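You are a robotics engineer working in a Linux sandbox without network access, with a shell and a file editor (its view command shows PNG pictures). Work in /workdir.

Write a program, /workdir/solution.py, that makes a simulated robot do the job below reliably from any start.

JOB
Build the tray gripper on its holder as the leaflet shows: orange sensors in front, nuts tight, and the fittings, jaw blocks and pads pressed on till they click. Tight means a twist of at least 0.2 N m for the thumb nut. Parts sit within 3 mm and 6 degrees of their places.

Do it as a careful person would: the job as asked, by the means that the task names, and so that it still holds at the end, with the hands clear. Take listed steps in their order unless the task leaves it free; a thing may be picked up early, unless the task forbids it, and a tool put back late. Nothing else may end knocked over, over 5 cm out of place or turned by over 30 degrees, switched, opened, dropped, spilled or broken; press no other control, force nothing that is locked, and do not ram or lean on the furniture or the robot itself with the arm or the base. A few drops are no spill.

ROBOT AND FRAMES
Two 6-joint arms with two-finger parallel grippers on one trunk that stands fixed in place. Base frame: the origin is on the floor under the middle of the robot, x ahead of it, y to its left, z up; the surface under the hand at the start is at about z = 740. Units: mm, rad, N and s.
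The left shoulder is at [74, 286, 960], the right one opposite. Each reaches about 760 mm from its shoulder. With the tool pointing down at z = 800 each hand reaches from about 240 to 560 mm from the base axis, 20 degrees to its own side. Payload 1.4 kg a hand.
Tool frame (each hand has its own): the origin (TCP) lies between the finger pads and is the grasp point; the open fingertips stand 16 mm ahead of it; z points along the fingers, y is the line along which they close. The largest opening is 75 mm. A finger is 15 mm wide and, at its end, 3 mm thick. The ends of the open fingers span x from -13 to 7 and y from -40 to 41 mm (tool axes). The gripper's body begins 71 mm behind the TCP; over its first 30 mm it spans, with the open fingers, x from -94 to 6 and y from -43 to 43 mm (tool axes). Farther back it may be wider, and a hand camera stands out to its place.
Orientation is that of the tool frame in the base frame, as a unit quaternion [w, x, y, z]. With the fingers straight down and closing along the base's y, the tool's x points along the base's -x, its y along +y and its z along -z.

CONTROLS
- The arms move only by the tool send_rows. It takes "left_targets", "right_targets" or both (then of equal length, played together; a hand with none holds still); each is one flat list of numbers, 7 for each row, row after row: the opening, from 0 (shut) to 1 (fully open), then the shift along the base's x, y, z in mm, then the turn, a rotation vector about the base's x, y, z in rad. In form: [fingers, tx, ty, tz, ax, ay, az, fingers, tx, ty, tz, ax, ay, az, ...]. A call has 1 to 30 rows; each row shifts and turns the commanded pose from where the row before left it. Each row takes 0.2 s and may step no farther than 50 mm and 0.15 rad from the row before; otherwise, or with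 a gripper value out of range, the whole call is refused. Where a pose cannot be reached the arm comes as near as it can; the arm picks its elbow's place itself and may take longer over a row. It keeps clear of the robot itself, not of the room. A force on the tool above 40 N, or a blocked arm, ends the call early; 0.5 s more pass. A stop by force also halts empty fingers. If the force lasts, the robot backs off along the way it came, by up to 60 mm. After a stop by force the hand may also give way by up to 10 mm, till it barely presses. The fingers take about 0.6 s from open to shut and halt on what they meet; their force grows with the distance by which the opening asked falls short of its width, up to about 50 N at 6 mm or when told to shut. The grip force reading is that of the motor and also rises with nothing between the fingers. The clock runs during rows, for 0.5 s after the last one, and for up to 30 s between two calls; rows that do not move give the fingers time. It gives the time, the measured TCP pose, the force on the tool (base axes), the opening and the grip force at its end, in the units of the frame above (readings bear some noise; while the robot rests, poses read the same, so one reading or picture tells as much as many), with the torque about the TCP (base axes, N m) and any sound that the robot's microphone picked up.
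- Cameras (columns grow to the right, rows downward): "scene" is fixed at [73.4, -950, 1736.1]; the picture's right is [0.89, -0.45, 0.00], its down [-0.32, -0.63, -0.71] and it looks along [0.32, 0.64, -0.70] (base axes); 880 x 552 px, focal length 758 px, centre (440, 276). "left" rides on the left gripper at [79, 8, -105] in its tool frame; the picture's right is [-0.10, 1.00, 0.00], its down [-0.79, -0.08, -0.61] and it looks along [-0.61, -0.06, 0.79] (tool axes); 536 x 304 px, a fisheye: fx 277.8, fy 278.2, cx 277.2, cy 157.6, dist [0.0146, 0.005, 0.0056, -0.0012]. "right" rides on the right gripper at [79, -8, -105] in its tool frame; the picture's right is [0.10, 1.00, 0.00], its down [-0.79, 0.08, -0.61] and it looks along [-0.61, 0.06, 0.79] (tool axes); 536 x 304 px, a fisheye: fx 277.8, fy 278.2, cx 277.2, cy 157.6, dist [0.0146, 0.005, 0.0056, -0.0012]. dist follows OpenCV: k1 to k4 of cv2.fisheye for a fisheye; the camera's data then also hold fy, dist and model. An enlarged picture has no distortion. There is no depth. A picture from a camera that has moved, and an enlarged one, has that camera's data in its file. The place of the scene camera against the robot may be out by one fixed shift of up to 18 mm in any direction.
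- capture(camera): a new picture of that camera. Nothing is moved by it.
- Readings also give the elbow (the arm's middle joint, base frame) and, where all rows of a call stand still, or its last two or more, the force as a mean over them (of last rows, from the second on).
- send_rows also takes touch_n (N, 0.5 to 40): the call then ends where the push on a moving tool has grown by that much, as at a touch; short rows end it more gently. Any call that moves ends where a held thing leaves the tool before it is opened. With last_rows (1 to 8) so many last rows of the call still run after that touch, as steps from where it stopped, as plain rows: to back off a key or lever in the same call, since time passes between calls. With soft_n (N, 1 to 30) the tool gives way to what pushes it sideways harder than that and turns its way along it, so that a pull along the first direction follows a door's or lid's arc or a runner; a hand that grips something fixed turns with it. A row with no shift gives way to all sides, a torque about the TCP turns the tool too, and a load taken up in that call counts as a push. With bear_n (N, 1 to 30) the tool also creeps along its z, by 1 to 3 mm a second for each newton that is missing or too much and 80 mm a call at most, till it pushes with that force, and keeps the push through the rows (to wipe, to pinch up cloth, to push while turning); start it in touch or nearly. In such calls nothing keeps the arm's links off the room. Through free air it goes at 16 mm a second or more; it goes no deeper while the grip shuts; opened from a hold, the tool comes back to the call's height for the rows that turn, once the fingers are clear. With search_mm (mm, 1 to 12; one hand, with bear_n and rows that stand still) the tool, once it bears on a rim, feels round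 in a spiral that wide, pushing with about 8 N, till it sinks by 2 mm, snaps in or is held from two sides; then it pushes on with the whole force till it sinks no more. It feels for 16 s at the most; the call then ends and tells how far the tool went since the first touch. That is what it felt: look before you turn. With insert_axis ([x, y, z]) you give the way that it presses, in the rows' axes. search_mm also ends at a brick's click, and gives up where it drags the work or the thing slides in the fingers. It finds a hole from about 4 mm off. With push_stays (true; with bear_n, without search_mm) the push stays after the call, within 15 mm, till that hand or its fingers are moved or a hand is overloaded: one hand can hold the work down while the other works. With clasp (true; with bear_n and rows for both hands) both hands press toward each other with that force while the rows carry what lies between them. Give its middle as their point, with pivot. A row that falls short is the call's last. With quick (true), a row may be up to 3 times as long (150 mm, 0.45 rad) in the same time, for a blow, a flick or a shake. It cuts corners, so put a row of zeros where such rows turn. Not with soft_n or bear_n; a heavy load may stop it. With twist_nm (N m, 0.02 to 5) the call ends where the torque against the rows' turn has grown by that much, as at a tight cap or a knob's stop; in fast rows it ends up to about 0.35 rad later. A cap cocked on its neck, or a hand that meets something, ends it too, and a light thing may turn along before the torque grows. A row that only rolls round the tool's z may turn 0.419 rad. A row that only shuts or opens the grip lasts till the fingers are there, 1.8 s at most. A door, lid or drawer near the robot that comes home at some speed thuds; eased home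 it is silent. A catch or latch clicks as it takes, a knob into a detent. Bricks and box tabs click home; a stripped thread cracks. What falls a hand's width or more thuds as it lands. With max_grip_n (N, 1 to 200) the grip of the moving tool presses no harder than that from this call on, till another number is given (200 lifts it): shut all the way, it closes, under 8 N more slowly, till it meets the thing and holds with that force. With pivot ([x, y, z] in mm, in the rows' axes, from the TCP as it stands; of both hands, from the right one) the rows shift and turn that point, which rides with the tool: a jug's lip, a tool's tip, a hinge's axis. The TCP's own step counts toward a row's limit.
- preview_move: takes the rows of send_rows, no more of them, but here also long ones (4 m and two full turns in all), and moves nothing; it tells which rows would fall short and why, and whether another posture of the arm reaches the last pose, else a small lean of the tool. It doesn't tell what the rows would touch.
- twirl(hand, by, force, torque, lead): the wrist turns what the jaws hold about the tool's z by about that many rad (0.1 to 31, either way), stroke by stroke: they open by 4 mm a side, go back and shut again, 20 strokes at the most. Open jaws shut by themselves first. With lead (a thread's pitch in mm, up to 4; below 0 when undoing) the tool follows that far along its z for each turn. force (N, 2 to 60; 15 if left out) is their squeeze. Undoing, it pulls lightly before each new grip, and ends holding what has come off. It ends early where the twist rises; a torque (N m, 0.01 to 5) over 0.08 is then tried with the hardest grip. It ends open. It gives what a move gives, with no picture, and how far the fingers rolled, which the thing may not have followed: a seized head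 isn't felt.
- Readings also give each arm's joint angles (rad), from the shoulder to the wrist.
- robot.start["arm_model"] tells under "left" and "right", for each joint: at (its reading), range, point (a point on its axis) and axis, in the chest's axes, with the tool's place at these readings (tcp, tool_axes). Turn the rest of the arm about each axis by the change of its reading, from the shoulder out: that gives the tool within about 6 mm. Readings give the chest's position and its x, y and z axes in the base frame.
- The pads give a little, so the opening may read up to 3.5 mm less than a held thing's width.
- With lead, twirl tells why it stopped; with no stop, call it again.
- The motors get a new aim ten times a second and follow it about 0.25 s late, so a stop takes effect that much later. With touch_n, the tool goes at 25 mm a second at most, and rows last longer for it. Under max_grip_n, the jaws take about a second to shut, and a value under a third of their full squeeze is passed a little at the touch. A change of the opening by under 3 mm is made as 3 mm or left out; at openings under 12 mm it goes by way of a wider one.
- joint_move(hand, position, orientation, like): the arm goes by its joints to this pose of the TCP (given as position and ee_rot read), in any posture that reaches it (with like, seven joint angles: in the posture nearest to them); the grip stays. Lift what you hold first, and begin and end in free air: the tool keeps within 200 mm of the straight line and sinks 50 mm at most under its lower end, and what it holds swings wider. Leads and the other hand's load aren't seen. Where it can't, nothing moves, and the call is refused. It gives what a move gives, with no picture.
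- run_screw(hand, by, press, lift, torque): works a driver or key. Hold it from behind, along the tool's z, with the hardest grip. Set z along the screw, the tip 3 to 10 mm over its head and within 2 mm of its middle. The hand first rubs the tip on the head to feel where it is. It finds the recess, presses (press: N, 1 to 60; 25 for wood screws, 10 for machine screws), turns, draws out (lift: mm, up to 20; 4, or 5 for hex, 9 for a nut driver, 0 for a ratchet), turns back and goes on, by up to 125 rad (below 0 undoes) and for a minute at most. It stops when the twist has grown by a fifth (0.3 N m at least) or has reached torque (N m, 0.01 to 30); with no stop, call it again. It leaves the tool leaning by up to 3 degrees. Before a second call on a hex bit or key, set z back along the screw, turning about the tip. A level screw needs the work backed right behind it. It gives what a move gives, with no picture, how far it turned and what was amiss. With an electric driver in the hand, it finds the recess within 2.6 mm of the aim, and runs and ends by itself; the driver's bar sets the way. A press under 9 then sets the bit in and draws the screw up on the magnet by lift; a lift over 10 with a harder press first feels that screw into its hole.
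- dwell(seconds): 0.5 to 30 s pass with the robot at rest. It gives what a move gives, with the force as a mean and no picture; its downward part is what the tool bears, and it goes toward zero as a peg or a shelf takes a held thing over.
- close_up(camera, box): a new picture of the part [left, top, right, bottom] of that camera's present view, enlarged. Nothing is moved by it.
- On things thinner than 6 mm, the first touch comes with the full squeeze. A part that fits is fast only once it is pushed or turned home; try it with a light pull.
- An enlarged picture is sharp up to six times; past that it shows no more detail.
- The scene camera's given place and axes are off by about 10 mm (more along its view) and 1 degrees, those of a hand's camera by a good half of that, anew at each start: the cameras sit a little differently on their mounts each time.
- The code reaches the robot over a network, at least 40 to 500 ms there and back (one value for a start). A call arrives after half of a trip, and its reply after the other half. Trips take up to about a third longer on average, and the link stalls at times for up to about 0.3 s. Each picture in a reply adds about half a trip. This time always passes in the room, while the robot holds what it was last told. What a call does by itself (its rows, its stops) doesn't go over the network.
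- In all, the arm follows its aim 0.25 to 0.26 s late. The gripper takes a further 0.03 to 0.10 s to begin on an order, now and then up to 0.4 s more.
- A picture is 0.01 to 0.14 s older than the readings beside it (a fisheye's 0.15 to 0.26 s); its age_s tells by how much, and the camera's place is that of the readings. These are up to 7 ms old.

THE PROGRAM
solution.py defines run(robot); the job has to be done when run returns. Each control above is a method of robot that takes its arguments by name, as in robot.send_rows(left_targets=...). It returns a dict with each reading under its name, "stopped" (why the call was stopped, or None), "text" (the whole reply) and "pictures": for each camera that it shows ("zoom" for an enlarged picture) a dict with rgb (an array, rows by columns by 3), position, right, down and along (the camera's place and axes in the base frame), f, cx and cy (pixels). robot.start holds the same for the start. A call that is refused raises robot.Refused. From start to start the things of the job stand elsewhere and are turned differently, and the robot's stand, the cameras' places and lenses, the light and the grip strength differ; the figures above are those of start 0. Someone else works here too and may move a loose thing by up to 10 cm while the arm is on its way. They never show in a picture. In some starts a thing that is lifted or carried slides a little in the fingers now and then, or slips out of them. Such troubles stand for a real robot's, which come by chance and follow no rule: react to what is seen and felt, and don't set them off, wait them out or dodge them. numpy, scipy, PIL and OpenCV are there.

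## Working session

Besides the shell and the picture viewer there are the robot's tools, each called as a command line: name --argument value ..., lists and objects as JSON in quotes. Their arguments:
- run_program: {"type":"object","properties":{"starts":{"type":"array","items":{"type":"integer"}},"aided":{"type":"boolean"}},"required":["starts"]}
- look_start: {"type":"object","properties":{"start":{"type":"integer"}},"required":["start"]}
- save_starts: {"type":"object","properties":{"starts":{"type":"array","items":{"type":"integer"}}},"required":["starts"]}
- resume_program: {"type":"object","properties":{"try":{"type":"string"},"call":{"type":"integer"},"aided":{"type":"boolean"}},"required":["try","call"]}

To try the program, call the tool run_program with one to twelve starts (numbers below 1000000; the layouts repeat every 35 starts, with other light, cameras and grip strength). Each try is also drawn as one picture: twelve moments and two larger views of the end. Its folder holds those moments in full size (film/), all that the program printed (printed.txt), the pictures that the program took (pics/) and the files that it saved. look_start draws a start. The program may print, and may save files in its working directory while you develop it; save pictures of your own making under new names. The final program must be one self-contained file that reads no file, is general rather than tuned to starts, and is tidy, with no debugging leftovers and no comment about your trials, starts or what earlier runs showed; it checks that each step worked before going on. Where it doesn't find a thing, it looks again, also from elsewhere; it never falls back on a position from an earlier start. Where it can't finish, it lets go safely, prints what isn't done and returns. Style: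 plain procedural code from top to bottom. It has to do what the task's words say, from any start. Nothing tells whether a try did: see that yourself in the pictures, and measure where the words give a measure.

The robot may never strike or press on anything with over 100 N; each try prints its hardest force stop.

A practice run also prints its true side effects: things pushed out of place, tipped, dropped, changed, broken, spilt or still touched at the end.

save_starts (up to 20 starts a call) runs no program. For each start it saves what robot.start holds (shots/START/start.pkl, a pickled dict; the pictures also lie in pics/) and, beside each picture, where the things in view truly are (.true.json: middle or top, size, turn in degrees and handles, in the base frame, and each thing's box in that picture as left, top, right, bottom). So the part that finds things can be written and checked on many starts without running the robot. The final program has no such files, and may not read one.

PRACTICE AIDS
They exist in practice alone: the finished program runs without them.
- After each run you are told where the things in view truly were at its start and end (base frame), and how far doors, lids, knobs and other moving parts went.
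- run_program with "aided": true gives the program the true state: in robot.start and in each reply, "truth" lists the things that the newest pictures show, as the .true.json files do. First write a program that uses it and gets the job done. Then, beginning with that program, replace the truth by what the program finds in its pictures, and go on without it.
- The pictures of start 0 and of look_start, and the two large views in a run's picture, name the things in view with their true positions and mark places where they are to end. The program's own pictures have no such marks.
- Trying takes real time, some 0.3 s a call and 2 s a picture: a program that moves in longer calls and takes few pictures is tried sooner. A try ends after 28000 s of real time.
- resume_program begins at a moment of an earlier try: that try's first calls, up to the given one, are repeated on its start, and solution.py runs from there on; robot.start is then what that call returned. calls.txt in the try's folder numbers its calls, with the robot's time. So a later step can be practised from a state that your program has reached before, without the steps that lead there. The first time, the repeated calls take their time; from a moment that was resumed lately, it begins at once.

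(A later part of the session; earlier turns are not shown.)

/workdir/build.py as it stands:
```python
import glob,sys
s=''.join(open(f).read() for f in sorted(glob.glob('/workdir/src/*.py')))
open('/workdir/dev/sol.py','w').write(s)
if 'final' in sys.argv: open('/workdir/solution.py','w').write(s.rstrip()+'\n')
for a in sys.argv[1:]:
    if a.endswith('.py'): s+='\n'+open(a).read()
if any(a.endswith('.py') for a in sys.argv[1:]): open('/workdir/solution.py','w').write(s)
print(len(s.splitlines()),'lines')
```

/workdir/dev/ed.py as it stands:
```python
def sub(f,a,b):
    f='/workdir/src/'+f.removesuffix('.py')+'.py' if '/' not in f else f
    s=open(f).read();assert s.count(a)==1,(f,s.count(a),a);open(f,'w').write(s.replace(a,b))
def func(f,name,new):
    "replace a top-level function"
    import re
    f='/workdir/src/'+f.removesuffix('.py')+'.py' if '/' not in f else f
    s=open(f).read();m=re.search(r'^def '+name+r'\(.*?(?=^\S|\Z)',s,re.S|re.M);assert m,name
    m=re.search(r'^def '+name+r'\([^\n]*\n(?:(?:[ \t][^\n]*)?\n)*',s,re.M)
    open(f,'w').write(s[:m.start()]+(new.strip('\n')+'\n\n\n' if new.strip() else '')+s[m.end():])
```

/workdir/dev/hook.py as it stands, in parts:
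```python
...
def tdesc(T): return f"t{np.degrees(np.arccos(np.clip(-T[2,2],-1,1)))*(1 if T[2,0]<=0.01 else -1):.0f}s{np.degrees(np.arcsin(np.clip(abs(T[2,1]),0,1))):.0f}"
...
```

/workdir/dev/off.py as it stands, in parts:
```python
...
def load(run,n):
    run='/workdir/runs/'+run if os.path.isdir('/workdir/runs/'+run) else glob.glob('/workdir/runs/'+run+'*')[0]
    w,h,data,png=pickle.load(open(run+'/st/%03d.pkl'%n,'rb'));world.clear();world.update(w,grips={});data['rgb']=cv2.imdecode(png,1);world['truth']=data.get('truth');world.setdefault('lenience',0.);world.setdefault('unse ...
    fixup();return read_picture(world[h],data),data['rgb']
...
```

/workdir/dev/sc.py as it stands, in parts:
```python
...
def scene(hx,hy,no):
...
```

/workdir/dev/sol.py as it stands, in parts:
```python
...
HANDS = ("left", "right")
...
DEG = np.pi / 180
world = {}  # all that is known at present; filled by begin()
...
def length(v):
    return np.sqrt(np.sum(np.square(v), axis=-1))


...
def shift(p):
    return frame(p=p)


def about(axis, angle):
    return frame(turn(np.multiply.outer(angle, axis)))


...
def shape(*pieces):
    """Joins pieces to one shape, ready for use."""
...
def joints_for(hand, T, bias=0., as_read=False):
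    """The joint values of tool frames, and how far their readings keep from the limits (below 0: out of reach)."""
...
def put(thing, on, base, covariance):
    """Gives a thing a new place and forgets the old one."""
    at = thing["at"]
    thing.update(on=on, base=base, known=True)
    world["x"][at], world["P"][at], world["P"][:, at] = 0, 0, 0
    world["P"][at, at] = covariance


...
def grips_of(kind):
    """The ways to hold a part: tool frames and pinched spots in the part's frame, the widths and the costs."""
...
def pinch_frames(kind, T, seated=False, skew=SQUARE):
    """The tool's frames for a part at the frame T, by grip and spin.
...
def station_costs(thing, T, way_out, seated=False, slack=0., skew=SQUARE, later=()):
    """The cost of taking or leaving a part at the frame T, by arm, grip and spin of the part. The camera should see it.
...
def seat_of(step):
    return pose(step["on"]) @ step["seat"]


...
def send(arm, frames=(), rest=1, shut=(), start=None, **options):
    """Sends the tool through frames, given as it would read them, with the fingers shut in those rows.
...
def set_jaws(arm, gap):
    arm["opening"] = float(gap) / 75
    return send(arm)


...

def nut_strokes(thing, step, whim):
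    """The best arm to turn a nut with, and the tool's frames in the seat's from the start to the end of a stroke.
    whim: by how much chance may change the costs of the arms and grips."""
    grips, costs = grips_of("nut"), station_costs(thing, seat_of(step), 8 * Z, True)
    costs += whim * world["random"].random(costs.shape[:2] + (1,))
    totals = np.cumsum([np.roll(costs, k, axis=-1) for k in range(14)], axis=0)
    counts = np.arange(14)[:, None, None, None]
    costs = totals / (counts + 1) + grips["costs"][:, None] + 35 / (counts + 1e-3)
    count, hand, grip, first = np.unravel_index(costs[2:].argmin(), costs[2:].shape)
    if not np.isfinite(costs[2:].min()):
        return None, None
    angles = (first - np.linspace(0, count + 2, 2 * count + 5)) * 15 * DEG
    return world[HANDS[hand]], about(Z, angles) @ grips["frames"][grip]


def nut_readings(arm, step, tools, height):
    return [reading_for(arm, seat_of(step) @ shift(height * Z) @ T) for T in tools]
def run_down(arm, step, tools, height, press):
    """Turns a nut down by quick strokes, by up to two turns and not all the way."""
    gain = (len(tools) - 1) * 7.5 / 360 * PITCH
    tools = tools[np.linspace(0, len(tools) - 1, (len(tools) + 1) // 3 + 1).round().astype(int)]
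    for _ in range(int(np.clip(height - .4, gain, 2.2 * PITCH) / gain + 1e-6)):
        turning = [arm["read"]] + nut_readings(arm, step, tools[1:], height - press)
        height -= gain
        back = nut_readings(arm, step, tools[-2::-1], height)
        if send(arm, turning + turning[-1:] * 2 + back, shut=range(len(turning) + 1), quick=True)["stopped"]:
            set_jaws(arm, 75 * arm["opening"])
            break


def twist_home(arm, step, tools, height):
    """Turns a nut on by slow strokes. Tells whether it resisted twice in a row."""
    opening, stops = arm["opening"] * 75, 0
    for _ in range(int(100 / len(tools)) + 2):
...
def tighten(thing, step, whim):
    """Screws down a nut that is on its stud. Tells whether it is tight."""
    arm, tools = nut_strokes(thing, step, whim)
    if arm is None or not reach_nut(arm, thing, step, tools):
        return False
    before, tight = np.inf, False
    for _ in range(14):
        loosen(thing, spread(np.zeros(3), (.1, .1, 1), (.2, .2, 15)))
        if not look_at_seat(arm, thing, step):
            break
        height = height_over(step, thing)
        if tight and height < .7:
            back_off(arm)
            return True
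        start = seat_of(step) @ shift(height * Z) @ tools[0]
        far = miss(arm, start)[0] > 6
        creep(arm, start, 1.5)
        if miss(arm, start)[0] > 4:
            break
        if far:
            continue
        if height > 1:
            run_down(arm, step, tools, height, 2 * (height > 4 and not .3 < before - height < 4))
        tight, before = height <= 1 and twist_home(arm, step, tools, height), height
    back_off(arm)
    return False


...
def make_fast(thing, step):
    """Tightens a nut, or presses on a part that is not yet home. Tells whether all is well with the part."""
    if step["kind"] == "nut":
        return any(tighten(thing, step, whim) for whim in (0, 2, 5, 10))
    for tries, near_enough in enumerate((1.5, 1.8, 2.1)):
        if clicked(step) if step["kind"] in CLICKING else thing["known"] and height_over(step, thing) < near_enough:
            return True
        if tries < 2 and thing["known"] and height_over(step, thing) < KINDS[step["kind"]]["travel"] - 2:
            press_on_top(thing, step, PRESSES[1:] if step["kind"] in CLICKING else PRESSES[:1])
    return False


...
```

```bash
cd /workdir; cat > /tmp/p57.py <<'EOF'
from ed import *
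func('80_work','nut_strokes','''def nut_strokes(thing, step, whim):
    """The best arm to turn a nut with, and the tool's frames in the seat's from the start to the end of a stroke.
    An arm that is nearly stretched does not follow quick strokes well.
    whim: by how much chance may change the costs of the arms and grips; it also makes for shorter strokes."""
    grips, costs = grips_of("nut"), station_costs(thing, seat_of(step), 8 * Z, True)
    bends = np.array([joints_for(hand, pinch_frames("nut", seat_of(step), True))[0][..., 2] for hand in HANDS])
    costs += whim * world["random"].random(costs.shape[:2] + (1,)) + 20 * (bends < .64)
    totals = np.cumsum([np.roll(costs, k, axis=-1) for k in range(14)], axis=0)
    counts = np.arange(14)[:, None, None, None]
    costs = totals / (counts + 1) + grips["costs"][:, None] + 35 / (1 + whim / 2) / (counts + 1e-3)
    count, hand, grip, first = np.unravel_index(costs[2:].argmin(), costs[2:].shape)
    if not np.isfinite(costs[2:].min()):
        return None, None
    angles = (first - np.linspace(0, count + 2, 2 * count + 5)) * 15 * DEG
    return world[HANDS[hand]], about(Z, angles) @ grips["frames"][grip]
''')
sub('80_work','''    """Turns a nut down by quick strokes, by up to two turns and not all the way."""''',
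'''    """Turns a nut down by quick strokes, by up to two turns and not all the way. Tells whether the hand kept to its way."""''')
sub('80_work','''            set_jaws(arm, 75 * arm["opening"])
            break
''','''            set_jaws(arm, 75 * arm["opening"])
            return False
        if length(back[-1][:3, 3] - arm["read"][:3, 3]) > 6:
            send(arm, [arm["read"]], start=back[-1])
            return False
    return True
''')
sub('80_work','''        if height > 1:
            run_down(arm, step, tools, height, 2 * (height > 4 and not .3 < before - height < 4))
        tight, before = height <= 1 and twist_home(arm, step, tools, height), height
''','''        if height <= 1 + tight:
            tight = twist_home(arm, step, tools, min(height, 1))
        elif run_down(arm, step, tools, height, 2 * (height > 4 and not .3 < before - height < 4)):
            tight, before = False, height
        else:
            break
''')
sub('80_work','for whim in (0, 2, 5, 10))','for whim in (0, 1, 2, 5, 10))')
EOF
cd dev; PYTHONPATH=.:$PYTHONPATH python3 /tmp/p57.py; cd ..; python3 build.py dev/hook.py;  awk 'length>130' dev/sol.py; cd dev; cat > /tmp/t1.py <<'EOF'
from sc import *
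for hx in (380,430,480,530):
 for hy in (-50,0,50,100,150):
  txt=f'{hx} {hy}'
  for no in (4,5):
    step,t=scene(hx,hy,no);put(t,step['on'],step['seat']@shift(6*Z),np.eye(6)*1e-6)
    txt+=' |'
    for whim in (0,1,10):
      arm,tools=nut_strokes(t,step,whim)
      T=seat_of(step)@shift(6*Z)@tools
      q,m=joints_for(arm['name'],T)
      txt+=f" {arm['name'][0]} {(len(tools)-1)*7.5:.0f} {tdesc(T[0])} b{q[:,2].min():.2f} m{m.min():.2f};"
  print(txt)
EOF
PYTHONPATH=.:$PYTHONPATH python3 /tmp/t1.py
```

```text
2964 lines
380 -50 | r 195 t9s0 b1.44 m0.27; r 195 t18s0 b1.41 m0.18; r 195 t18s0 b1.41 m0.18; | r 195 t9s0 b1.11 m0.16; r 195 t18s0 b1.05 m0.08; r 195 t18s0 b1.05 m0.08;
380 0 | r 195 t9s0 b1.27 m0.28; r 195 t18s0 b1.24 m0.20; r 195 t18s0 b1.24 m0.20; | l 195 t9s0 b1.26 m0.32; l 195 t0s0 b1.00 m0.37; r 180 t18s0 b0.84 m0.25;
380 50 | r 195 t9s0 b1.04 m0.19; r 195 t18s0 b0.99 m0.11; r 195 t18s0 b0.99 m0.11; | l 195 t9s0 b1.43 m0.23; l 195 t0s0 b1.21 m0.30; r 120 t18s0 b0.63 m0.30;
380 100 | l 195 t9s0 b1.33 m0.30; l 195 t0s0 b1.08 m0.37; r 165 t18s0 b0.78 m0.27; | l 195 t9s0 b1.56 m0.28; l 195 t0s0 b1.36 m0.36; l 195 t18s0 b1.53 m0.19;
380 150 | l 195 t9s0 b1.48 m0.19; l 195 t0s0 b1.27 m0.27; r 75 t18s0 b0.67 m0.45; | l 195 t9s0 b1.66 m0.24; l 195 t0s0 b1.47 m0.33; l 195 t18s0 b1.62 m0.15;
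430 -50 | r 195 t9s0 b1.18 m0.20; r 195 t18s0 b1.13 m0.12; r 195 t18s0 b1.13 m0.12; | r 195 t9s0 b0.81 m0.26; r 195 t18s0 b0.77 m0.19; r 180 t18s0 b0.79 m0.22;
430 0 | r 195 t9s0 b0.99 m0.29; r 195 t18s0 b0.96 m0.22; r 195 t18s0 b0.96 m0.22; | l 195 t9s0 b0.98 m0.25; l 195 t18s0 b0.93 m0.18; r 120 t18s0 b0.69 m0.36;
430 50 | l 195 t9s0 b0.82 m0.27; r 180 t18s0 b0.71 m0.19; r 165 t18s0 b0.77 m0.26; | l 195 t9s0 b1.17 m0.16; l 195 t0s0 b0.89 m0.23; l 180 t18s0 b1.17 m0.35;
430 100 | l 195 t9s0 b1.06 m0.23; l 195 t0s0 b0.73 m0.25; r 90 t18s0 b0.68 m0.43; | l 195 t9s0 b1.31 m0.32; l 195 t0s0 b1.06 m0.39; l 195 t18s0 b1.28 m0.23;
430 150 | l 195 t9s0 b1.23 m0.25; l 195 t0s0 b0.96 m0.33; l 195 t18s0 b1.19 m0.17; | l 195 t9s0 b1.41 m0.20; l 195 t0s0 b1.18 m0.27; l 195 t18s0 b1.36 m0.11;
480 -50 | r 195 t9s0 b0.84 m0.23; r 195 t18s0 b0.79 m0.16; r 180 t18s0 b0.85 m0.26; | r 135 t27s0 b0.69 m0.36; r 135 t27s0 b0.69 m0.36; r 105 t18s0 b0.65 m0.37;
480 0 | r 165 t18s0 b0.64 m0.19; r 165 t18s0 b0.64 m0.19; r 150 t18s0 b0.71 m0.28; | l 150 t18s0 b0.71 m0.29; l 150 t18s0 b0.70 m0.28; l 150 t18s0 b0.70 m0.28;
480 50 | l 135 t27s0 b0.67 m0.34; l 135 t27s0 b0.67 m0.34; r 75 t18s0 b0.65 m0.44; | l 195 t9s0 b0.83 m0.27; l 180 t18s0 b0.81 m0.22; l 165 t18s0 b0.87 m0.30;
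480 100 | l 195 t9s0 b0.68 m0.19; l 180 t18s0 b0.69 m0.18; l 150 t18s0 b0.79 m0.32; | l 195 t9s0 b1.00 m0.27; l 195 t18s0 b0.95 m0.19; l 195 t18s0 b0.95 m0.19;
480 150 | l 195 t9s0 b0.90 m0.30; l 195 t18s0 b0.86 m0.22; l 180 t18s0 b0.87 m0.24; | l 195 t9s0 b1.11 m0.16; l 195 t0s0 b0.80 m0.23; l 180 t18s0 b1.11 m0.35;
530 -50 | r 135 t27s0 b0.66 m0.34; r 135 t27s0 b0.66 m0.34; r 105 t18s0 b0.63 m0.36; | r 105 t36s0 b0.63 m0.43; r 105 t36s0 b0.63 m0.43; r 120 t54s0 b0.81 m0.55;
530 0 | r 120 t36s0 b0.76 m0.55; r 120 t36s0 b0.76 m0.55; r 105 t54s0 b1.05 m0.57; | l 120 t36s0 b0.70 m0.50; l 120 t36s0 b0.70 m0.50; r 105 t54s0 b0.88 m0.64;
530 50 | l 120 t45s0 b0.75 m0.55; l 120 t45s0 b0.75 m0.55; r 105 t54s0 b0.68 m0.48; | l 135 t27s0 b0.68 m0.37; l 135 t27s0 b0.68 m0.37; l 90 t18s0 b0.62 m0.36;
530 100 | l 120 t36s0 b0.76 m0.51; l 105 t27s0 b0.70 m0.48; r 90 t54s0 b0.80 m0.60; | l 150 t18s0 b0.66 m0.26; l 150 t18s0 b0.65 m0.24; l 135 t18s0 b0.69 m0.29;
530 150 | l 135 t27s0 b0.75 m0.39; l 135 t27s0 b0.75 m0.39; l 105 t18s0 b0.70 m0.39; | l 195 t9s0 b0.69 m0.20; l 195 t9s0 b0.70 m0.22; l 150 t18s0 b0.79 m0.30;
```

```bash
cd /workdir; python3 - <<'EOF'
import glob,json
for s in range(20):
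    best=None
    for f in glob.glob(f'shots/{s}/pics/*.true.json'):
        d=json.load(open(f));ts=d if isinstance(d,list) else d.get('things',d)
        for t in ts:
            if t['name']=='finger plate':
                c=t.get('centre') or t.get('middle')
                if best is None or c[1]>best[1]: best=c
    print(s,best and (round(best[0]-60),round(best[1]+193)),end='; ')
EOF
ls runs | sed 's/.*start//' | sort -n | uniq | tr '\n' ' '
```

```text
0 (430, -50); 1 (480, 100); 2 (480, 0); 3 (430, 50); 4 (430, -50); 5 (530, 100); 6 (480, 100); 7 (430, 0); 8 (430, -50); 9 (430, 0); 10 (430, 0); 11 (480, 50); 12 (430, 0); 13 (430, 0); 14 (530, -50); 15 (430, 0); 16 (480, 50); 17 (480, 50); 18 (430, 150); 19 (530, 150); 0 1 2 3 4 5 6 7 8 9 10 11 12 13 14 15 16 17 19 20 21 22 23 24 25 26 27 28 29 30 31 35 36 37 38 39 40 41 42 43 44 45 46 47 48 49 50 51 52 53 54 55 56 57 58 59 60 61 62 63 64 65 66 70 86 88 89 92 
```

```bash
cd /workdir; cp -r src dev/src_034
```

```text
(no output)
```

run_program --starts '[75,84,124,97,91,127,81,121,79,78,73,123]' --aided true

```text
start 75: the program ran to its end; ended at 1267 s after 760 calls; force stops 0; side effects: none; picture: runs/034_start75/film.png
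truly, at the start (base frame, mm): adapter plate middle [427.0, 452.0, 745.0], turned 31.0 degrees; gripper head middle [600.0, 238.0, 760.0], turned -173.0 degrees; dowel pin middle [395.0, -42.0, 755.0], turned 171.0 degrees; finger plate middle [590.0, -93.0, 799.0], turned -90.0 degrees; lock pin middle [535.0, -224.0, 764.0], turned 90.0 degrees; tray sensor middle [401.0, -204.0, 768.0], turned -90.0 degrees; rubber buffer middle [611.0, -262.0, 757.0], turned 70.0 degrees; dowel pin middle [503.0, -144.0, 755.0], turned -56.0 degrees; finger plate middle [590.0, -137.0, 799.0], turned -90.0 degrees; lock pin middle [535.0, -276.0, 764.0], turned 90.0 degrees; tray sensor middle [449.0, -204.0, 768.0], turned -90.0 degrees; rubber buffer middle [355.0, 103.0, 756.0], turned 32.0 degrees; thumb nut middle [358.0, 183.0, 747.0], turned 127.0 degrees; air fitting middle [401.0, -156.0, 763.0], turned -90.0 degrees; jaw block middle [595.0, 359.0, 756.0], turned -115.0 degrees; finger pad middle [705.0, -231.0, 749.0], turned -93.0 degrees
truly, at the end (base frame, mm): adapter plate middle [530.0, 101.0, 785.0], turned -90.0 degrees; gripper head middle [529.0, 101.0, 810.0], turned -90.0 degrees; dowel pin middle [545.0, 87.0, 783.0], turned -169.0 degrees; finger plate middle [530.0, 176.0, 889.0], turned -89.0 degrees; lock pin middle [530.0, 184.0, 844.0], turned 10.0 degrees; tray sensor middle [482.0, 175.0, 865.0], turned -90.0 degrees; rubber buffer middle [576.0, 177.0, 858.0], turned 176.0 degrees; dowel pin middle [545.0, 113.0, 783.0], turned -69.0 degrees; finger plate middle [529.0, 25.0, 889.0], turned -90.0 degrees; lock pin middle [530.0, 18.0, 844.0], turned 12.0 degrees; tray sensor middle [482.0, 26.0, 865.0], turned -90.0 degrees; rubber buffer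 middle [577.0, 26.0, 858.0], turned 99.0 degrees; thumb nut middle [530.0, 142.0, 829.0], turned 102.0 degrees; air fitting middle [523.0, 87.0, 827.0], turned -121.0 degrees; jaw block middle [529.0, 26.0, 838.0], turned -90.0 degrees; finger pad middle [530.0, 176.0, 943.0], turned -88.0 degrees
The adapter has slipped out of the left hand.
The tray gripper is built.
missing []
real 2259 s, clock 1267, calls 760, pics 254

start 84: the program ran to its end; ended at 1397 s after 839 calls; force stops 0; side effects: none; picture: runs/034_start84/film.png
truly, at the start (base frame, mm): adapter plate middle [491.0, 234.0, 745.0], turned -97.0 degrees; gripper head middle [403.0, 149.0, 760.0], turned -91.0 degrees; dowel pin middle [486.0, -502.0, 755.0], turned 161.0 degrees; finger plate middle [590.0, -243.0, 799.0], turned -90.0 degrees; lock pin middle [535.0, -374.0, 764.0], turned 90.0 degrees; tray sensor middle [401.0, -354.0, 768.0], turned -90.0 degrees; rubber buffer middle [524.0, -160.0, 757.0], turned 115.0 degrees; dowel pin middle [698.0, -487.0, 755.0], turned -164.0 degrees; finger plate middle [590.0, -286.0, 799.0], turned -90.0 degrees; lock pin middle [535.0, -426.0, 764.0], turned 90.0 degrees; tray sensor middle [449.0, -354.0, 768.0], turned -90.0 degrees; rubber buffer middle [352.0, -369.0, 756.0], turned 8.0 degrees; thumb nut middle [467.0, 88.0, 747.0], turned -177.0 degrees; air fitting middle [401.0, -306.0, 763.0], turned -90.0 degrees; jaw block middle [625.0, 100.0, 752.0], turned -10.0 degrees; finger pad middle [612.0, -332.0, 749.0], turned -63.0 degrees
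truly, at the end (base frame, mm): adapter plate middle [530.0, -50.0, 785.0], turned -90.0 degrees; gripper head middle [530.0, -50.0, 810.0], turned -89.0 degrees; dowel pin middle [545.0, -63.0, 783.0], turned -145.0 degrees; finger plate middle [529.0, 25.0, 889.0], turned -89.0 degrees; lock pin middle [529.0, 33.0, 844.0], turned 177.0 degrees; tray sensor middle [484.0, -126.0, 865.0], turned -89.0 degrees; rubber buffer middle [578.0, -124.0, 858.0], turned 83.0 degrees; dowel pin middle [545.0, -37.0, 783.0], turned -130.0 degrees; finger plate middle [531.0, -125.0, 889.0], turned -88.0 degrees; lock pin middle [531.0, -133.0, 844.0], turned 10.0 degrees; tray sensor middle [482.0, 24.0, 865.0], turned -90.0 degrees; rubber buffer middle [576.0, 25.0, 858.0], turned -10.0 degrees; thumb nut middle [530.0, -8.0, 829.0], turned 135.0 degrees; air fitting middle [524.0, -36.0, 827.0], turned -90.0 degrees; jaw block middle [529.0, 25.0, 838.0], turned 91.0 degrees; finger pad middle [531.0, -125.0, 943.0], turned -88.0 degrees
The tray gripper is built.
missing []
real 2417 s, clock 1397, calls 839, pics 291

start 124: the program ran to its end; ended at 1716 s after 928 calls; force stops 0; side effects: none; picture: runs/034_start124/film.png
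truly, at the start (base frame, mm): adapter plate middle [684.0, 168.0, 745.0], turned -136.0 degrees; gripper head middle [418.0, 418.0, 760.0], turned 142.0 degrees; dowel pin middle [523.0, 262.0, 755.0], turned 159.0 degrees; finger plate middle [590.0, -43.0, 799.0], turned -90.0 degrees; lock pin middle [535.0, -174.0, 764.0], turned 90.0 degrees; tray sensor middle [401.0, -154.0, 768.0], turned -90.0 degrees; rubber buffer middle [503.0, -198.0, 760.0], turned -71.0 degrees; dowel pin middle [551.0, -280.0, 755.0], turned 81.0 degrees; finger plate middle [590.0, -86.0, 799.0], turned -90.0 degrees; tray sensor middle [449.0, -154.0, 768.0], turned -90.0 degrees; rubber buffer middle [351.0, -91.0, 756.0], turned 164.0 degrees; thumb nut middle [449.0, 175.0, 747.0], turned -79.0 degrees; air fitting middle [401.0, -106.0, 763.0], turned -90.0 degrees; jaw block middle [692.0, 333.0, 756.0], turned -79.0 degrees; finger pad middle [639.0, -130.0, 749.0], turned 117.0 degrees; thumb nut middle [368.0, 167.0, 747.0], turned -90.0 degrees
truly, at the end (base frame, mm): adapter plate middle [530.0, 150.0, 785.0], turned -90.0 degrees; gripper head middle [530.0, 150.0, 810.0], turned -90.0 degrees; dowel pin middle [545.0, 137.0, 783.0], turned 154.0 degrees; finger plate middle [531.0, 75.0, 889.0], turned -89.0 degrees; lock pin middle [529.0, 232.0, 844.0], turned 168.0 degrees; tray sensor middle [482.0, 225.0, 865.0], turned -91.0 degrees; rubber buffer middle [576.0, 224.0, 858.0], turned -20.0 degrees; dowel pin middle [545.0, 163.0, 783.0], turned 136.0 degrees; finger plate middle [529.0, 225.0, 889.0], turned -91.0 degrees; lock pin middle [530.0, 67.0, 844.0], turned 11.0 degrees; tray sensor middle [483.0, 74.0, 865.0], turned -119.0 degrees; rubber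 buffer middle [577.0, 75.0, 858.0], turned 177.0 degrees; thumb nut middle [530.0, 192.0, 829.0], turned -94.0 degrees; air fitting middle [524.0, 136.0, 827.0], turned -112.0 degrees; jaw block middle [530.0, 75.0, 838.0], turned -89.0 degrees; finger pad middle [529.0, 226.0, 943.0], turned 89.0 degrees
The tray gripper is built.
missing []
real 3055 s, clock 1716, calls 928, pics 306

start 97: the program ran to its end; ended at 1417 s after 783 calls; force stops 1, the hardest at 40 N; side effects: none; picture: runs/034_start97/film.png
truly, at the start (base frame, mm): adapter plate middle [531.0, 342.0, 745.0], turned 139.0 degrees; gripper head middle [428.0, 158.0, 760.0], turned -51.0 degrees; dowel pin middle [454.0, 15.0, 755.0], turned -150.0 degrees; finger plate middle [590.0, -193.0, 799.0], turned -90.0 degrees; lock pin middle [535.0, -324.0, 764.0], turned 90.0 degrees; tray sensor middle [401.0, -304.0, 768.0], turned -90.0 degrees; dowel pin middle [505.0, -127.0, 755.0], turned -53.0 degrees; finger plate middle [590.0, -236.0, 799.0], turned -90.0 degrees; lock pin middle [535.0, -376.0, 764.0], turned 90.0 degrees; tray sensor middle [449.0, -304.0, 768.0], turned -90.0 degrees; rubber buffer middle [444.0, -465.0, 756.0], turned 138.0 degrees; thumb nut middle [413.0, -15.0, 747.0], turned -98.0 degrees; air fitting middle [401.0, -256.0, 763.0], turned -90.0 degrees; jaw block middle [637.0, 152.0, 756.0], turned -122.0 degrees; finger pad middle [668.0, -284.0, 749.0], turned -87.0 degrees; thumb nut middle [362.0, -61.0, 747.0], turned -88.0 degrees
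truly, at the end (base frame, mm): adapter plate middle [530.0, 0.0, 785.0], turned -90.0 degrees; gripper head middle [530.0, 0.0, 810.0], turned -90.0 degrees; dowel pin middle [545.0, -13.0, 784.0], turned -134.0 degrees; finger plate middle [531.0, 75.0, 889.0], turned -91.0 degrees; lock pin middle [531.0, 83.0, 844.0], turned 177.0 degrees; tray sensor middle [484.0, 75.0, 865.0], turned 14.0 degrees; rubber buffer middle [577.0, -75.0, 858.0], turned -70.0 degrees; dowel pin middle [545.0, 13.0, 783.0], turned -24.0 degrees; finger plate middle [529.0, -75.0, 889.0], turned -90.0 degrees; lock pin middle [529.0, -83.0, 844.0], turned 10.0 degrees; tray sensor middle [483.0, -75.0, 865.0], turned -91.0 degrees; rubber buffer middle [577.0, 75.0, 858.0], turned 141.0 degrees; thumb nut middle [530.0, -42.0, 829.0], turned -130.0 degrees; air fitting middle [524.0, 14.0, 827.0], turned -30.0 degrees; jaw block middle [530.0, -75.0, 838.0], turned -90.0 degrees; finger pad middle [529.0, -75.0, 943.0], turned -91.0 degrees
The tray gripper is built.
missing []
real 2323 s, clock 1417, calls 783, pics 259

start 91: the program ran to its end; ended at 1263 s after 775 calls; force stops 0; side effects: none; picture: runs/034_start91/film.png
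truly, at the start (base frame, mm): adapter plate middle [505.0, 107.0, 745.0], turned 77.0 degrees; gripper head middle [420.0, 119.0, 760.0], turned 86.0 degrees; dowel pin middle [481.0, -186.0, 755.0], turned 63.0 degrees; finger plate middle [590.0, -243.0, 799.0], turned -90.0 degrees; lock pin middle [535.0, -374.0, 764.0], turned 90.0 degrees; tray sensor middle [401.0, -354.0, 768.0], turned -90.0 degrees; rubber buffer middle [596.0, -518.0, 757.0], turned -16.0 degrees; dowel pin middle [349.0, -144.0, 755.0], turned 112.0 degrees; finger plate middle [590.0, -286.0, 799.0], turned -90.0 degrees; lock pin middle [535.0, -426.0, 764.0], turned 90.0 degrees; tray sensor middle [449.0, -354.0, 768.0], turned -90.0 degrees; rubber buffer middle [662.0, -396.0, 756.0], turned 55.0 degrees; thumb nut middle [395.0, -45.0, 747.0], turned -11.0 degrees; air fitting middle [401.0, -306.0, 763.0], turned -90.0 degrees; jaw block middle [623.0, 123.0, 752.0], turned -96.0 degrees; finger pad middle [655.0, -330.0, 749.0], turned -102.0 degrees
truly, at the end (base frame, mm): adapter plate middle [530.0, -50.0, 785.0], turned -90.0 degrees; gripper head middle [530.0, -50.0, 810.0], turned -90.0 degrees; dowel pin middle [545.0, -63.0, 783.0], turned 80.0 degrees; finger plate middle [531.0, 25.0, 889.0], turned -90.0 degrees; lock pin middle [531.0, 34.0, 844.0], turned 176.0 degrees; tray sensor middle [483.0, -124.0, 865.0], turned -91.0 degrees; rubber buffer middle [576.0, -125.0, 858.0], turned 10.0 degrees; dowel pin middle [545.0, -37.0, 783.0], turned 77.0 degrees; finger plate middle [530.0, -125.0, 889.0], turned -90.0 degrees; lock pin middle [530.0, -133.0, 844.0], turned 8.0 degrees; tray sensor middle [483.0, 26.0, 865.0], turned -91.0 degrees; rubber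 buffer middle [577.0, 25.0, 858.0], turned 84.0 degrees; thumb nut middle [530.0, -92.0, 829.0], turned -63.0 degrees; air fitting middle [524.0, -36.0, 827.0], turned -90.0 degrees; jaw block middle [530.0, 25.0, 838.0], turned -91.0 degrees; finger pad middle [530.0, -125.0, 943.0], turned -90.0 degrees
The tray gripper is built.
missing []
real 2234 s, clock 1263, calls 775, pics 261

start 127: the program ran to its end; ended at 1556 s after 877 calls; force stops 0; side effects: none; picture: runs/034_start127/film.png
truly, at the start (base frame, mm): adapter plate middle [642.0, 61.0, 745.0], turned 83.0 degrees; gripper head middle [488.0, 445.0, 760.0], turned -101.0 degrees; dowel pin middle [616.0, 186.0, 755.0], turned 126.0 degrees; finger plate middle [590.0, -93.0, 799.0], turned -90.0 degrees; lock pin middle [535.0, -224.0, 764.0], turned 90.0 degrees; tray sensor middle [401.0, -204.0, 768.0], turned -90.0 degrees; rubber buffer middle [513.0, -337.0, 757.0], turned 138.0 degrees; dowel pin middle [388.0, -351.0, 755.0], turned 21.0 degrees; finger plate middle [590.0, -137.0, 799.0], turned -90.0 degrees; lock pin middle [535.0, -276.0, 764.0], turned 90.0 degrees; tray sensor middle [449.0, -204.0, 768.0], turned -90.0 degrees; rubber buffer middle [373.0, -83.0, 756.0], turned -135.0 degrees; thumb nut middle [462.0, 151.0, 747.0], turned -103.0 degrees; air fitting middle [401.0, -156.0, 763.0], turned -90.0 degrees; jaw block middle [548.0, 270.0, 756.0], turned -64.0 degrees; finger pad middle [746.0, -95.0, 749.0], turned 7.0 degrees
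truly, at the end (base frame, mm): adapter plate middle [530.0, 100.0, 785.0], turned -90.0 degrees; gripper head middle [530.0, 100.0, 810.0], turned -90.0 degrees; finger plate middle [531.0, 175.0, 889.0], turned -88.0 degrees; lock pin middle [530.0, 183.0, 844.0], turned 172.0 degrees; tray sensor middle [483.0, 174.0, 865.0], turned -89.0 degrees; rubber buffer middle [577.0, 177.0, 858.0], turned -134.0 degrees; finger plate middle [531.0, 26.0, 889.0], turned -90.0 degrees; lock pin middle [530.0, 16.0, 844.0], turned 168.0 degrees; tray sensor middle [483.0, 25.0, 865.0], turned -90.0 degrees; rubber buffer middle [577.0, 25.0, 858.0], turned -127.0 degrees; thumb nut middle [530.0, 142.0, 829.0], turned -124.0 degrees; air fitting middle [524.0, 86.0, 827.0], turned -91.0 degrees; jaw block middle [530.0, 25.0, 838.0], turned -90.0 degrees; finger pad middle [531.0, 175.0, 943.0], turned -88.0 degrees; thumb nut middle [530.0, 58.0, 829.0], turned 129.0 degrees; air fitting middle [524.0, 114.0, 827.0], turned -126.0 degrees
The head has slipped out of the left hand.
The nut has slipped out of the left hand.
The tray gripper is built.
missing []
real 2660 s, clock 1556, calls 877, pics 280

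start 81: the program ran to its end; ended at 1496 s after 832 calls; force stops 0; side effects: none; picture: runs/034_start81/film.png
truly, at the start (base frame, mm): adapter plate middle [412.0, 328.0, 745.0], turned -51.0 degrees; gripper head middle [517.0, 162.0, 760.0], turned 174.0 degrees; dowel pin middle [424.0, -123.0, 755.0], turned 110.0 degrees; finger plate middle [540.0, -143.0, 799.0], turned -90.0 degrees; lock pin middle [485.0, -274.0, 764.0], turned 90.0 degrees; tray sensor middle [351.0, -254.0, 768.0], turned -90.0 degrees; rubber buffer middle [305.0, -290.0, 757.0], turned -63.0 degrees; dowel pin middle [489.0, -182.0, 755.0], turned -125.0 degrees; finger plate middle [540.0, -187.0, 799.0], turned -90.0 degrees; lock pin middle [485.0, -326.0, 764.0], turned 90.0 degrees; tray sensor middle [399.0, -254.0, 768.0], turned -90.0 degrees; rubber buffer middle [326.0, -91.0, 756.0], turned 159.0 degrees; thumb nut middle [346.0, 114.0, 747.0], turned -71.0 degrees; air fitting middle [351.0, -206.0, 763.0], turned -90.0 degrees; jaw block middle [667.0, 233.0, 756.0], turned -96.0 degrees; finger pad middle [651.0, -228.0, 749.0], turned 106.0 degrees
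truly, at the end (base frame, mm): adapter plate middle [481.0, 50.0, 785.0], turned -90.0 degrees; gripper head middle [480.0, 51.0, 810.0], turned -90.0 degrees; dowel pin middle [495.0, 37.0, 783.0], turned 110.0 degrees; finger plate middle [480.0, -25.0, 889.0], turned -90.0 degrees; lock pin middle [480.0, 133.0, 844.0], turned 3.0 degrees; tray sensor middle [433.0, 125.0, 865.0], turned -91.0 degrees; rubber buffer middle [527.0, 126.0, 858.0], turned -63.0 degrees; dowel pin middle [495.0, 63.0, 783.0], turned -94.0 degrees; finger plate middle [480.0, 125.0, 889.0], turned -90.0 degrees; lock pin middle [480.0, -32.0, 844.0], turned 169.0 degrees; tray sensor middle [433.0, -24.0, 865.0], turned -90.0 degrees; rubber buffer middle [527.0, -25.0, 858.0], turned 105.0 degrees; thumb nut middle [480.0, 92.0, 829.0], turned -128.0 degrees; air fitting middle [474.0, 65.0, 827.0], turned -20.0 degrees; jaw block middle [480.0, 126.0, 838.0], turned -90.0 degrees; finger pad middle [480.0, 125.0, 943.0], turned -90.0 degrees
The fitting has slipped out of the right hand.
The tray gripper is built.
missing []
real 2579 s, clock 1496, calls 832, pics 298

start 121: the program ran to its end; ended at 1288 s after 743 calls; force stops 1, the hardest at 40 N; side effects: none; picture: runs/034_start121/film.png
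truly, at the start (base frame, mm): adapter plate middle [493.0, 396.0, 745.0], turned 75.0 degrees; gripper head middle [325.0, 327.0, 760.0], turned 87.0 degrees; dowel pin middle [351.0, 127.0, 755.0], turned -133.0 degrees; finger plate middle [540.0, -143.0, 799.0], turned -90.0 degrees; lock pin middle [485.0, -274.0, 764.0], turned 90.0 degrees; tray sensor middle [351.0, -254.0, 768.0], turned -90.0 degrees; rubber buffer middle [484.0, -147.0, 757.0], turned -22.0 degrees; dowel pin middle [341.0, 179.0, 755.0], turned 61.0 degrees; finger plate middle [540.0, -187.0, 799.0], turned -90.0 degrees; lock pin middle [485.0, -326.0, 764.0], turned 90.0 degrees; tray sensor middle [399.0, -254.0, 768.0], turned -90.0 degrees; rubber buffer middle [365.0, -419.0, 756.0], turned -38.0 degrees; thumb nut middle [425.0, 192.0, 747.0], turned -87.0 degrees; air fitting middle [351.0, -206.0, 763.0], turned -90.0 degrees; jaw block middle [589.0, 34.0, 752.0], turned 179.0 degrees; finger pad middle [567.0, -254.0, 749.0], turned -79.0 degrees
truly, at the end (base frame, mm): adapter plate middle [480.0, 51.0, 785.0], turned -90.0 degrees; gripper head middle [481.0, 51.0, 810.0], turned -90.0 degrees; finger plate middle [480.0, 126.0, 889.0], turned -91.0 degrees; lock pin middle [481.0, 133.0, 844.0], turned 1.0 degrees; tray sensor middle [434.0, 127.0, 865.0], turned -92.0 degrees; rubber buffer middle [527.0, 124.0, 858.0], turned 9.0 degrees; finger plate middle [480.0, -24.0, 889.0], turned -90.0 degrees; lock pin middle [481.0, -32.0, 844.0], turned 10.0 degrees; tray sensor middle [434.0, -24.0, 865.0], turned -60.0 degrees; rubber buffer middle [527.0, -25.0, 858.0], turned -33.0 degrees; thumb nut middle [480.0, 92.0, 829.0], turned -128.0 degrees; air fitting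 middle [475.0, 65.0, 827.0], turned -120.0 degrees; jaw block middle [480.0, 126.0, 838.0], turned -91.0 degrees; finger pad middle [480.0, -24.0, 943.0], turned -90.0 degrees; thumb nut middle [480.0, 8.0, 829.0], turned -91.0 degrees; air fitting middle [475.0, 37.0, 827.0], turned -98.0 degrees
The nut has slipped out of the left hand.
The tray gripper is built.
missing []
real 2304 s, clock 1288, calls 743, pics 251

start 79: the program ran to its end; ended at 1507 s after 744 calls; force stops 0; side effects: none; picture: runs/034_start79/film.png
truly, at the start (base frame, mm): adapter plate middle [561.0, 116.0, 745.0], turned -67.0 degrees; gripper head middle [387.0, 231.0, 760.0], turned 88.0 degrees; dowel pin middle [315.0, -487.0, 755.0], turned -33.0 degrees; finger plate middle [490.0, -193.0, 799.0], turned -90.0 degrees; lock pin middle [435.0, -324.0, 764.0], turned 90.0 degrees; tray sensor middle [301.0, -304.0, 768.0], turned -90.0 degrees; rubber buffer middle [236.0, -314.0, 757.0], turned -18.0 degrees; dowel pin middle [517.0, -90.0, 755.0], turned 99.0 degrees; finger plate middle [490.0, -237.0, 799.0], turned -90.0 degrees; lock pin middle [435.0, -376.0, 764.0], turned 90.0 degrees; tray sensor middle [349.0, -304.0, 768.0], turned -90.0 degrees; rubber buffer middle [317.0, -158.0, 751.0], turned -179.0 degrees; thumb nut middle [265.0, 10.0, 747.0], turned 63.0 degrees; air fitting middle [301.0, -256.0, 763.0], turned -90.0 degrees; jaw block middle [493.0, 214.0, 756.0], turned -96.0 degrees; finger pad middle [613.0, -213.0, 749.0], turned -4.0 degrees
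truly, at the end (base frame, mm): adapter plate middle [429.0, 0.0, 785.0], turned -90.0 degrees; gripper head middle [430.0, 0.0, 810.0], turned -90.0 degrees; finger plate middle [429.0, 76.0, 889.0], turned -90.0 degrees; lock pin middle [429.0, 83.0, 844.0], turned 179.0 degrees; tray sensor middle [382.0, 75.0, 865.0], turned -90.0 degrees; rubber buffer middle [477.0, -74.0, 858.0], turned -31.0 degrees; dowel pin middle [445.0, 13.0, 783.0], turned 101.0 degrees; finger plate middle [430.0, -75.0, 889.0], turned -89.0 degrees; lock pin middle [430.0, -83.0, 844.0], turned 10.0 degrees; tray sensor middle [383.0, -75.0, 865.0], turned -89.0 degrees; rubber buffer middle [476.0, 75.0, 858.0], turned 5.0 degrees; thumb nut middle [430.0, -42.0, 829.0], turned 27.0 degrees; air fitting middle [423.0, 14.0, 827.0], turned -35.0 degrees; jaw block middle [430.0, -75.0, 838.0], turned -89.0 degrees; finger pad middle [429.0, 77.0, 943.0], turned -89.0 degrees; thumb nut middle [430.0, 42.0, 829.0], turned 38.0 degrees
The tray gripper is built.
missing []
real 2335 s, clock 1506, calls 744, pics 250

start 78: the program ran to its end; ended at 1281 s after 747 calls; force stops 0; side effects: none; picture: runs/034_start78/film.png
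truly, at the start (base frame, mm): adapter plate middle [451.0, 301.0, 745.0], turned -79.0 degrees; gripper head middle [261.0, 171.0, 760.0], turned 88.0 degrees; dowel pin middle [360.0, -226.0, 755.0], turned -40.0 degrees; finger plate middle [490.0, -243.0, 799.0], turned -90.0 degrees; lock pin middle [435.0, -374.0, 764.0], turned 90.0 degrees; tray sensor middle [301.0, -354.0, 768.0], turned -90.0 degrees; rubber buffer middle [418.0, -317.0, 757.0], turned -168.0 degrees; dowel pin middle [473.0, 65.0, 755.0], turned 93.0 degrees; finger plate middle [490.0, -286.0, 799.0], turned -90.0 degrees; lock pin middle [435.0, -426.0, 764.0], turned 90.0 degrees; tray sensor middle [349.0, -354.0, 768.0], turned -90.0 degrees; rubber buffer middle [362.0, -154.0, 756.0], turned 161.0 degrees; thumb nut middle [403.0, 66.0, 747.0], turned -42.0 degrees; air fitting middle [301.0, -306.0, 763.0], turned -90.0 degrees; jaw block middle [504.0, 151.0, 752.0], turned -36.0 degrees; finger pad middle [527.0, -351.0, 749.0], turned 121.0 degrees
truly, at the end (base frame, mm): adapter plate middle [429.0, -49.0, 785.0], turned -90.0 degrees; gripper head middle [430.0, -50.0, 810.0], turned -90.0 degrees; finger plate middle [430.0, 26.0, 889.0], turned -89.0 degrees; lock pin middle [430.0, 33.0, 844.0], turned 178.0 degrees; tray sensor middle [383.0, 24.0, 865.0], turned -89.0 degrees; rubber buffer middle [477.0, -124.0, 858.0], turned -143.0 degrees; dowel pin middle [445.0, -37.0, 783.0], turned 82.0 degrees; finger plate middle [430.0, -125.0, 889.0], turned -89.0 degrees; lock pin middle [430.0, -133.0, 844.0], turned 10.0 degrees; tray sensor middle [383.0, -125.0, 865.0], turned -90.0 degrees; rubber buffer middle [477.0, 26.0, 858.0], turned 164.0 degrees;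 thumb nut middle [430.0, -8.0, 829.0], turned -77.0 degrees; air fitting middle [424.0, -36.0, 827.0], turned -91.0 degrees; jaw block middle [430.0, 25.0, 838.0], turned 91.0 degrees; finger pad middle [430.0, -125.0, 943.0], turned 91.0 degrees; thumb nut middle [430.0, -92.0, 829.0], turned -144.0 degrees
The tray gripper is built.
missing []
real 2157 s, clock 1281, calls 747, pics 255

start 73: the program ran to its end; ended at 1356 s after 775 calls; force stops 0; side effects: none; picture: runs/034_start73/film.png
truly, at the start (base frame, mm): adapter plate middle [344.0, 410.0, 745.0], turned -93.0 degrees; gripper head middle [367.0, 258.0, 760.0], turned -171.0 degrees; dowel pin middle [628.0, -161.0, 755.0], turned -6.0 degrees; finger plate middle [490.0, -143.0, 799.0], turned -90.0 degrees; lock pin middle [435.0, -274.0, 764.0], turned 90.0 degrees; tray sensor middle [301.0, -254.0, 768.0], turned -90.0 degrees; rubber buffer middle [588.0, -4.0, 757.0], turned -121.0 degrees; dowel pin middle [512.0, -288.0, 755.0], turned -174.0 degrees; finger plate middle [490.0, -186.0, 799.0], turned -90.0 degrees; lock pin middle [435.0, -326.0, 764.0], turned 90.0 degrees; tray sensor middle [349.0, -254.0, 768.0], turned -90.0 degrees; rubber buffer middle [554.0, -86.0, 756.0], turned 79.0 degrees; thumb nut middle [258.0, 159.0, 747.0], turned 36.0 degrees; air fitting middle [301.0, -206.0, 763.0], turned -90.0 degrees; jaw block middle [593.0, 206.0, 752.0], turned -7.0 degrees; finger pad middle [582.0, -283.0, 749.0], turned -97.0 degrees
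truly, at the end (base frame, mm): adapter plate middle [430.0, 50.0, 785.0], turned -90.0 degrees; gripper head middle [429.0, 51.0, 810.0], turned -90.0 degrees; dowel pin middle [445.0, 63.0, 783.0], turned -9.0 degrees; finger plate middle [430.0, 126.0, 889.0], turned -91.0 degrees; lock pin middle [430.0, 134.0, 844.0], turned 170.0 degrees; tray sensor middle [383.0, 126.0, 865.0], turned -90.0 degrees; rubber buffer middle [476.0, 125.0, 858.0], turned -121.0 degrees; finger plate middle [429.0, -24.0, 889.0], turned -90.0 degrees; lock pin middle [430.0, -32.0, 844.0], turned 178.0 degrees; tray sensor middle [383.0, -24.0, 865.0], turned -90.0 degrees; rubber buffer middle [476.0, -24.0, 858.0], turned 77.0 degrees; thumb nut middle [430.0, 92.0, 829.0], turned 0.0 degrees; air fitting middle [423.0, 65.0, 827.0], turned 31.0 degrees; jaw block middle [429.0, 126.0, 838.0], turned 90.0 degrees; finger pad middle [429.0, -24.0, 943.0], turned -90.0 degrees; thumb nut middle [430.0, 8.0, 829.0], turned 119.0 degrees
The tray gripper is built.
missing []
real 2290 s, clock 1356, calls 775, pics 261

start 123: the program ran to its end; ended at 1520 s after 768 calls; force stops 1, the hardest at 40 N; side effects: none; picture: runs/034_start123/film.png
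truly, at the start (base frame, mm): adapter plate middle [388.0, 324.0, 745.0], turned 162.0 degrees; gripper head middle [340.0, 464.0, 760.0], turned 176.0 degrees; dowel pin middle [398.0, -309.0, 755.0], turned 46.0 degrees; finger plate middle [490.0, -43.0, 799.0], turned -90.0 degrees; lock pin middle [435.0, -174.0, 764.0], turned 90.0 degrees; tray sensor middle [301.0, -154.0, 768.0], turned -90.0 degrees; rubber buffer middle [632.0, -246.0, 757.0], turned 148.0 degrees; dowel pin middle [245.0, -106.0, 755.0], turned 154.0 degrees; finger plate middle [490.0, -86.0, 799.0], turned -90.0 degrees; lock pin middle [435.0, -226.0, 764.0], turned 90.0 degrees; tray sensor middle [349.0, -154.0, 768.0], turned -90.0 degrees; rubber buffer middle [251.0, 110.0, 756.0], turned -151.0 degrees; thumb nut middle [295.0, 276.0, 747.0], turned -77.0 degrees; air fitting middle [301.0, -106.0, 763.0], turned -90.0 degrees; jaw block middle [530.0, 248.0, 752.0], turned -178.0 degrees; finger pad middle [523.0, -184.0, 749.0], turned -82.0 degrees
truly, at the end (base frame, mm): adapter plate middle [430.0, 151.0, 785.0], turned -90.0 degrees; gripper head middle [430.0, 150.0, 810.0], turned -89.0 degrees; dowel pin middle [445.0, 163.0, 783.0], turned 142.0 degrees; finger plate middle [430.0, 75.0, 889.0], turned -89.0 degrees; lock pin middle [429.0, 233.0, 844.0], turned 178.0 degrees; tray sensor middle [383.0, 75.0, 865.0], turned -88.0 degrees; rubber buffer middle [476.0, 226.0, 858.0], turned 175.0 degrees; dowel pin middle [445.0, 137.0, 783.0], turned 173.0 degrees; finger plate middle [429.0, 226.0, 889.0], turned -90.0 degrees; lock pin middle [431.0, 67.0, 844.0], turned 10.0 degrees; tray sensor middle [382.0, 225.0, 865.0], turned -91.0 degrees; rubber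 buffer middle [477.0, 77.0, 858.0], turned -122.0 degrees; thumb nut middle [430.0, 192.0, 829.0], turned -127.0 degrees; air fitting middle [424.0, 136.0, 827.0], turned -89.0 degrees; jaw block middle [430.0, 75.0, 838.0], turned -89.0 degrees; finger pad middle [430.0, 75.0, 943.0], turned -89.0 degrees
The tray gripper is built.
missing []
real 2509 s, clock 1520, calls 768, pics 253
```

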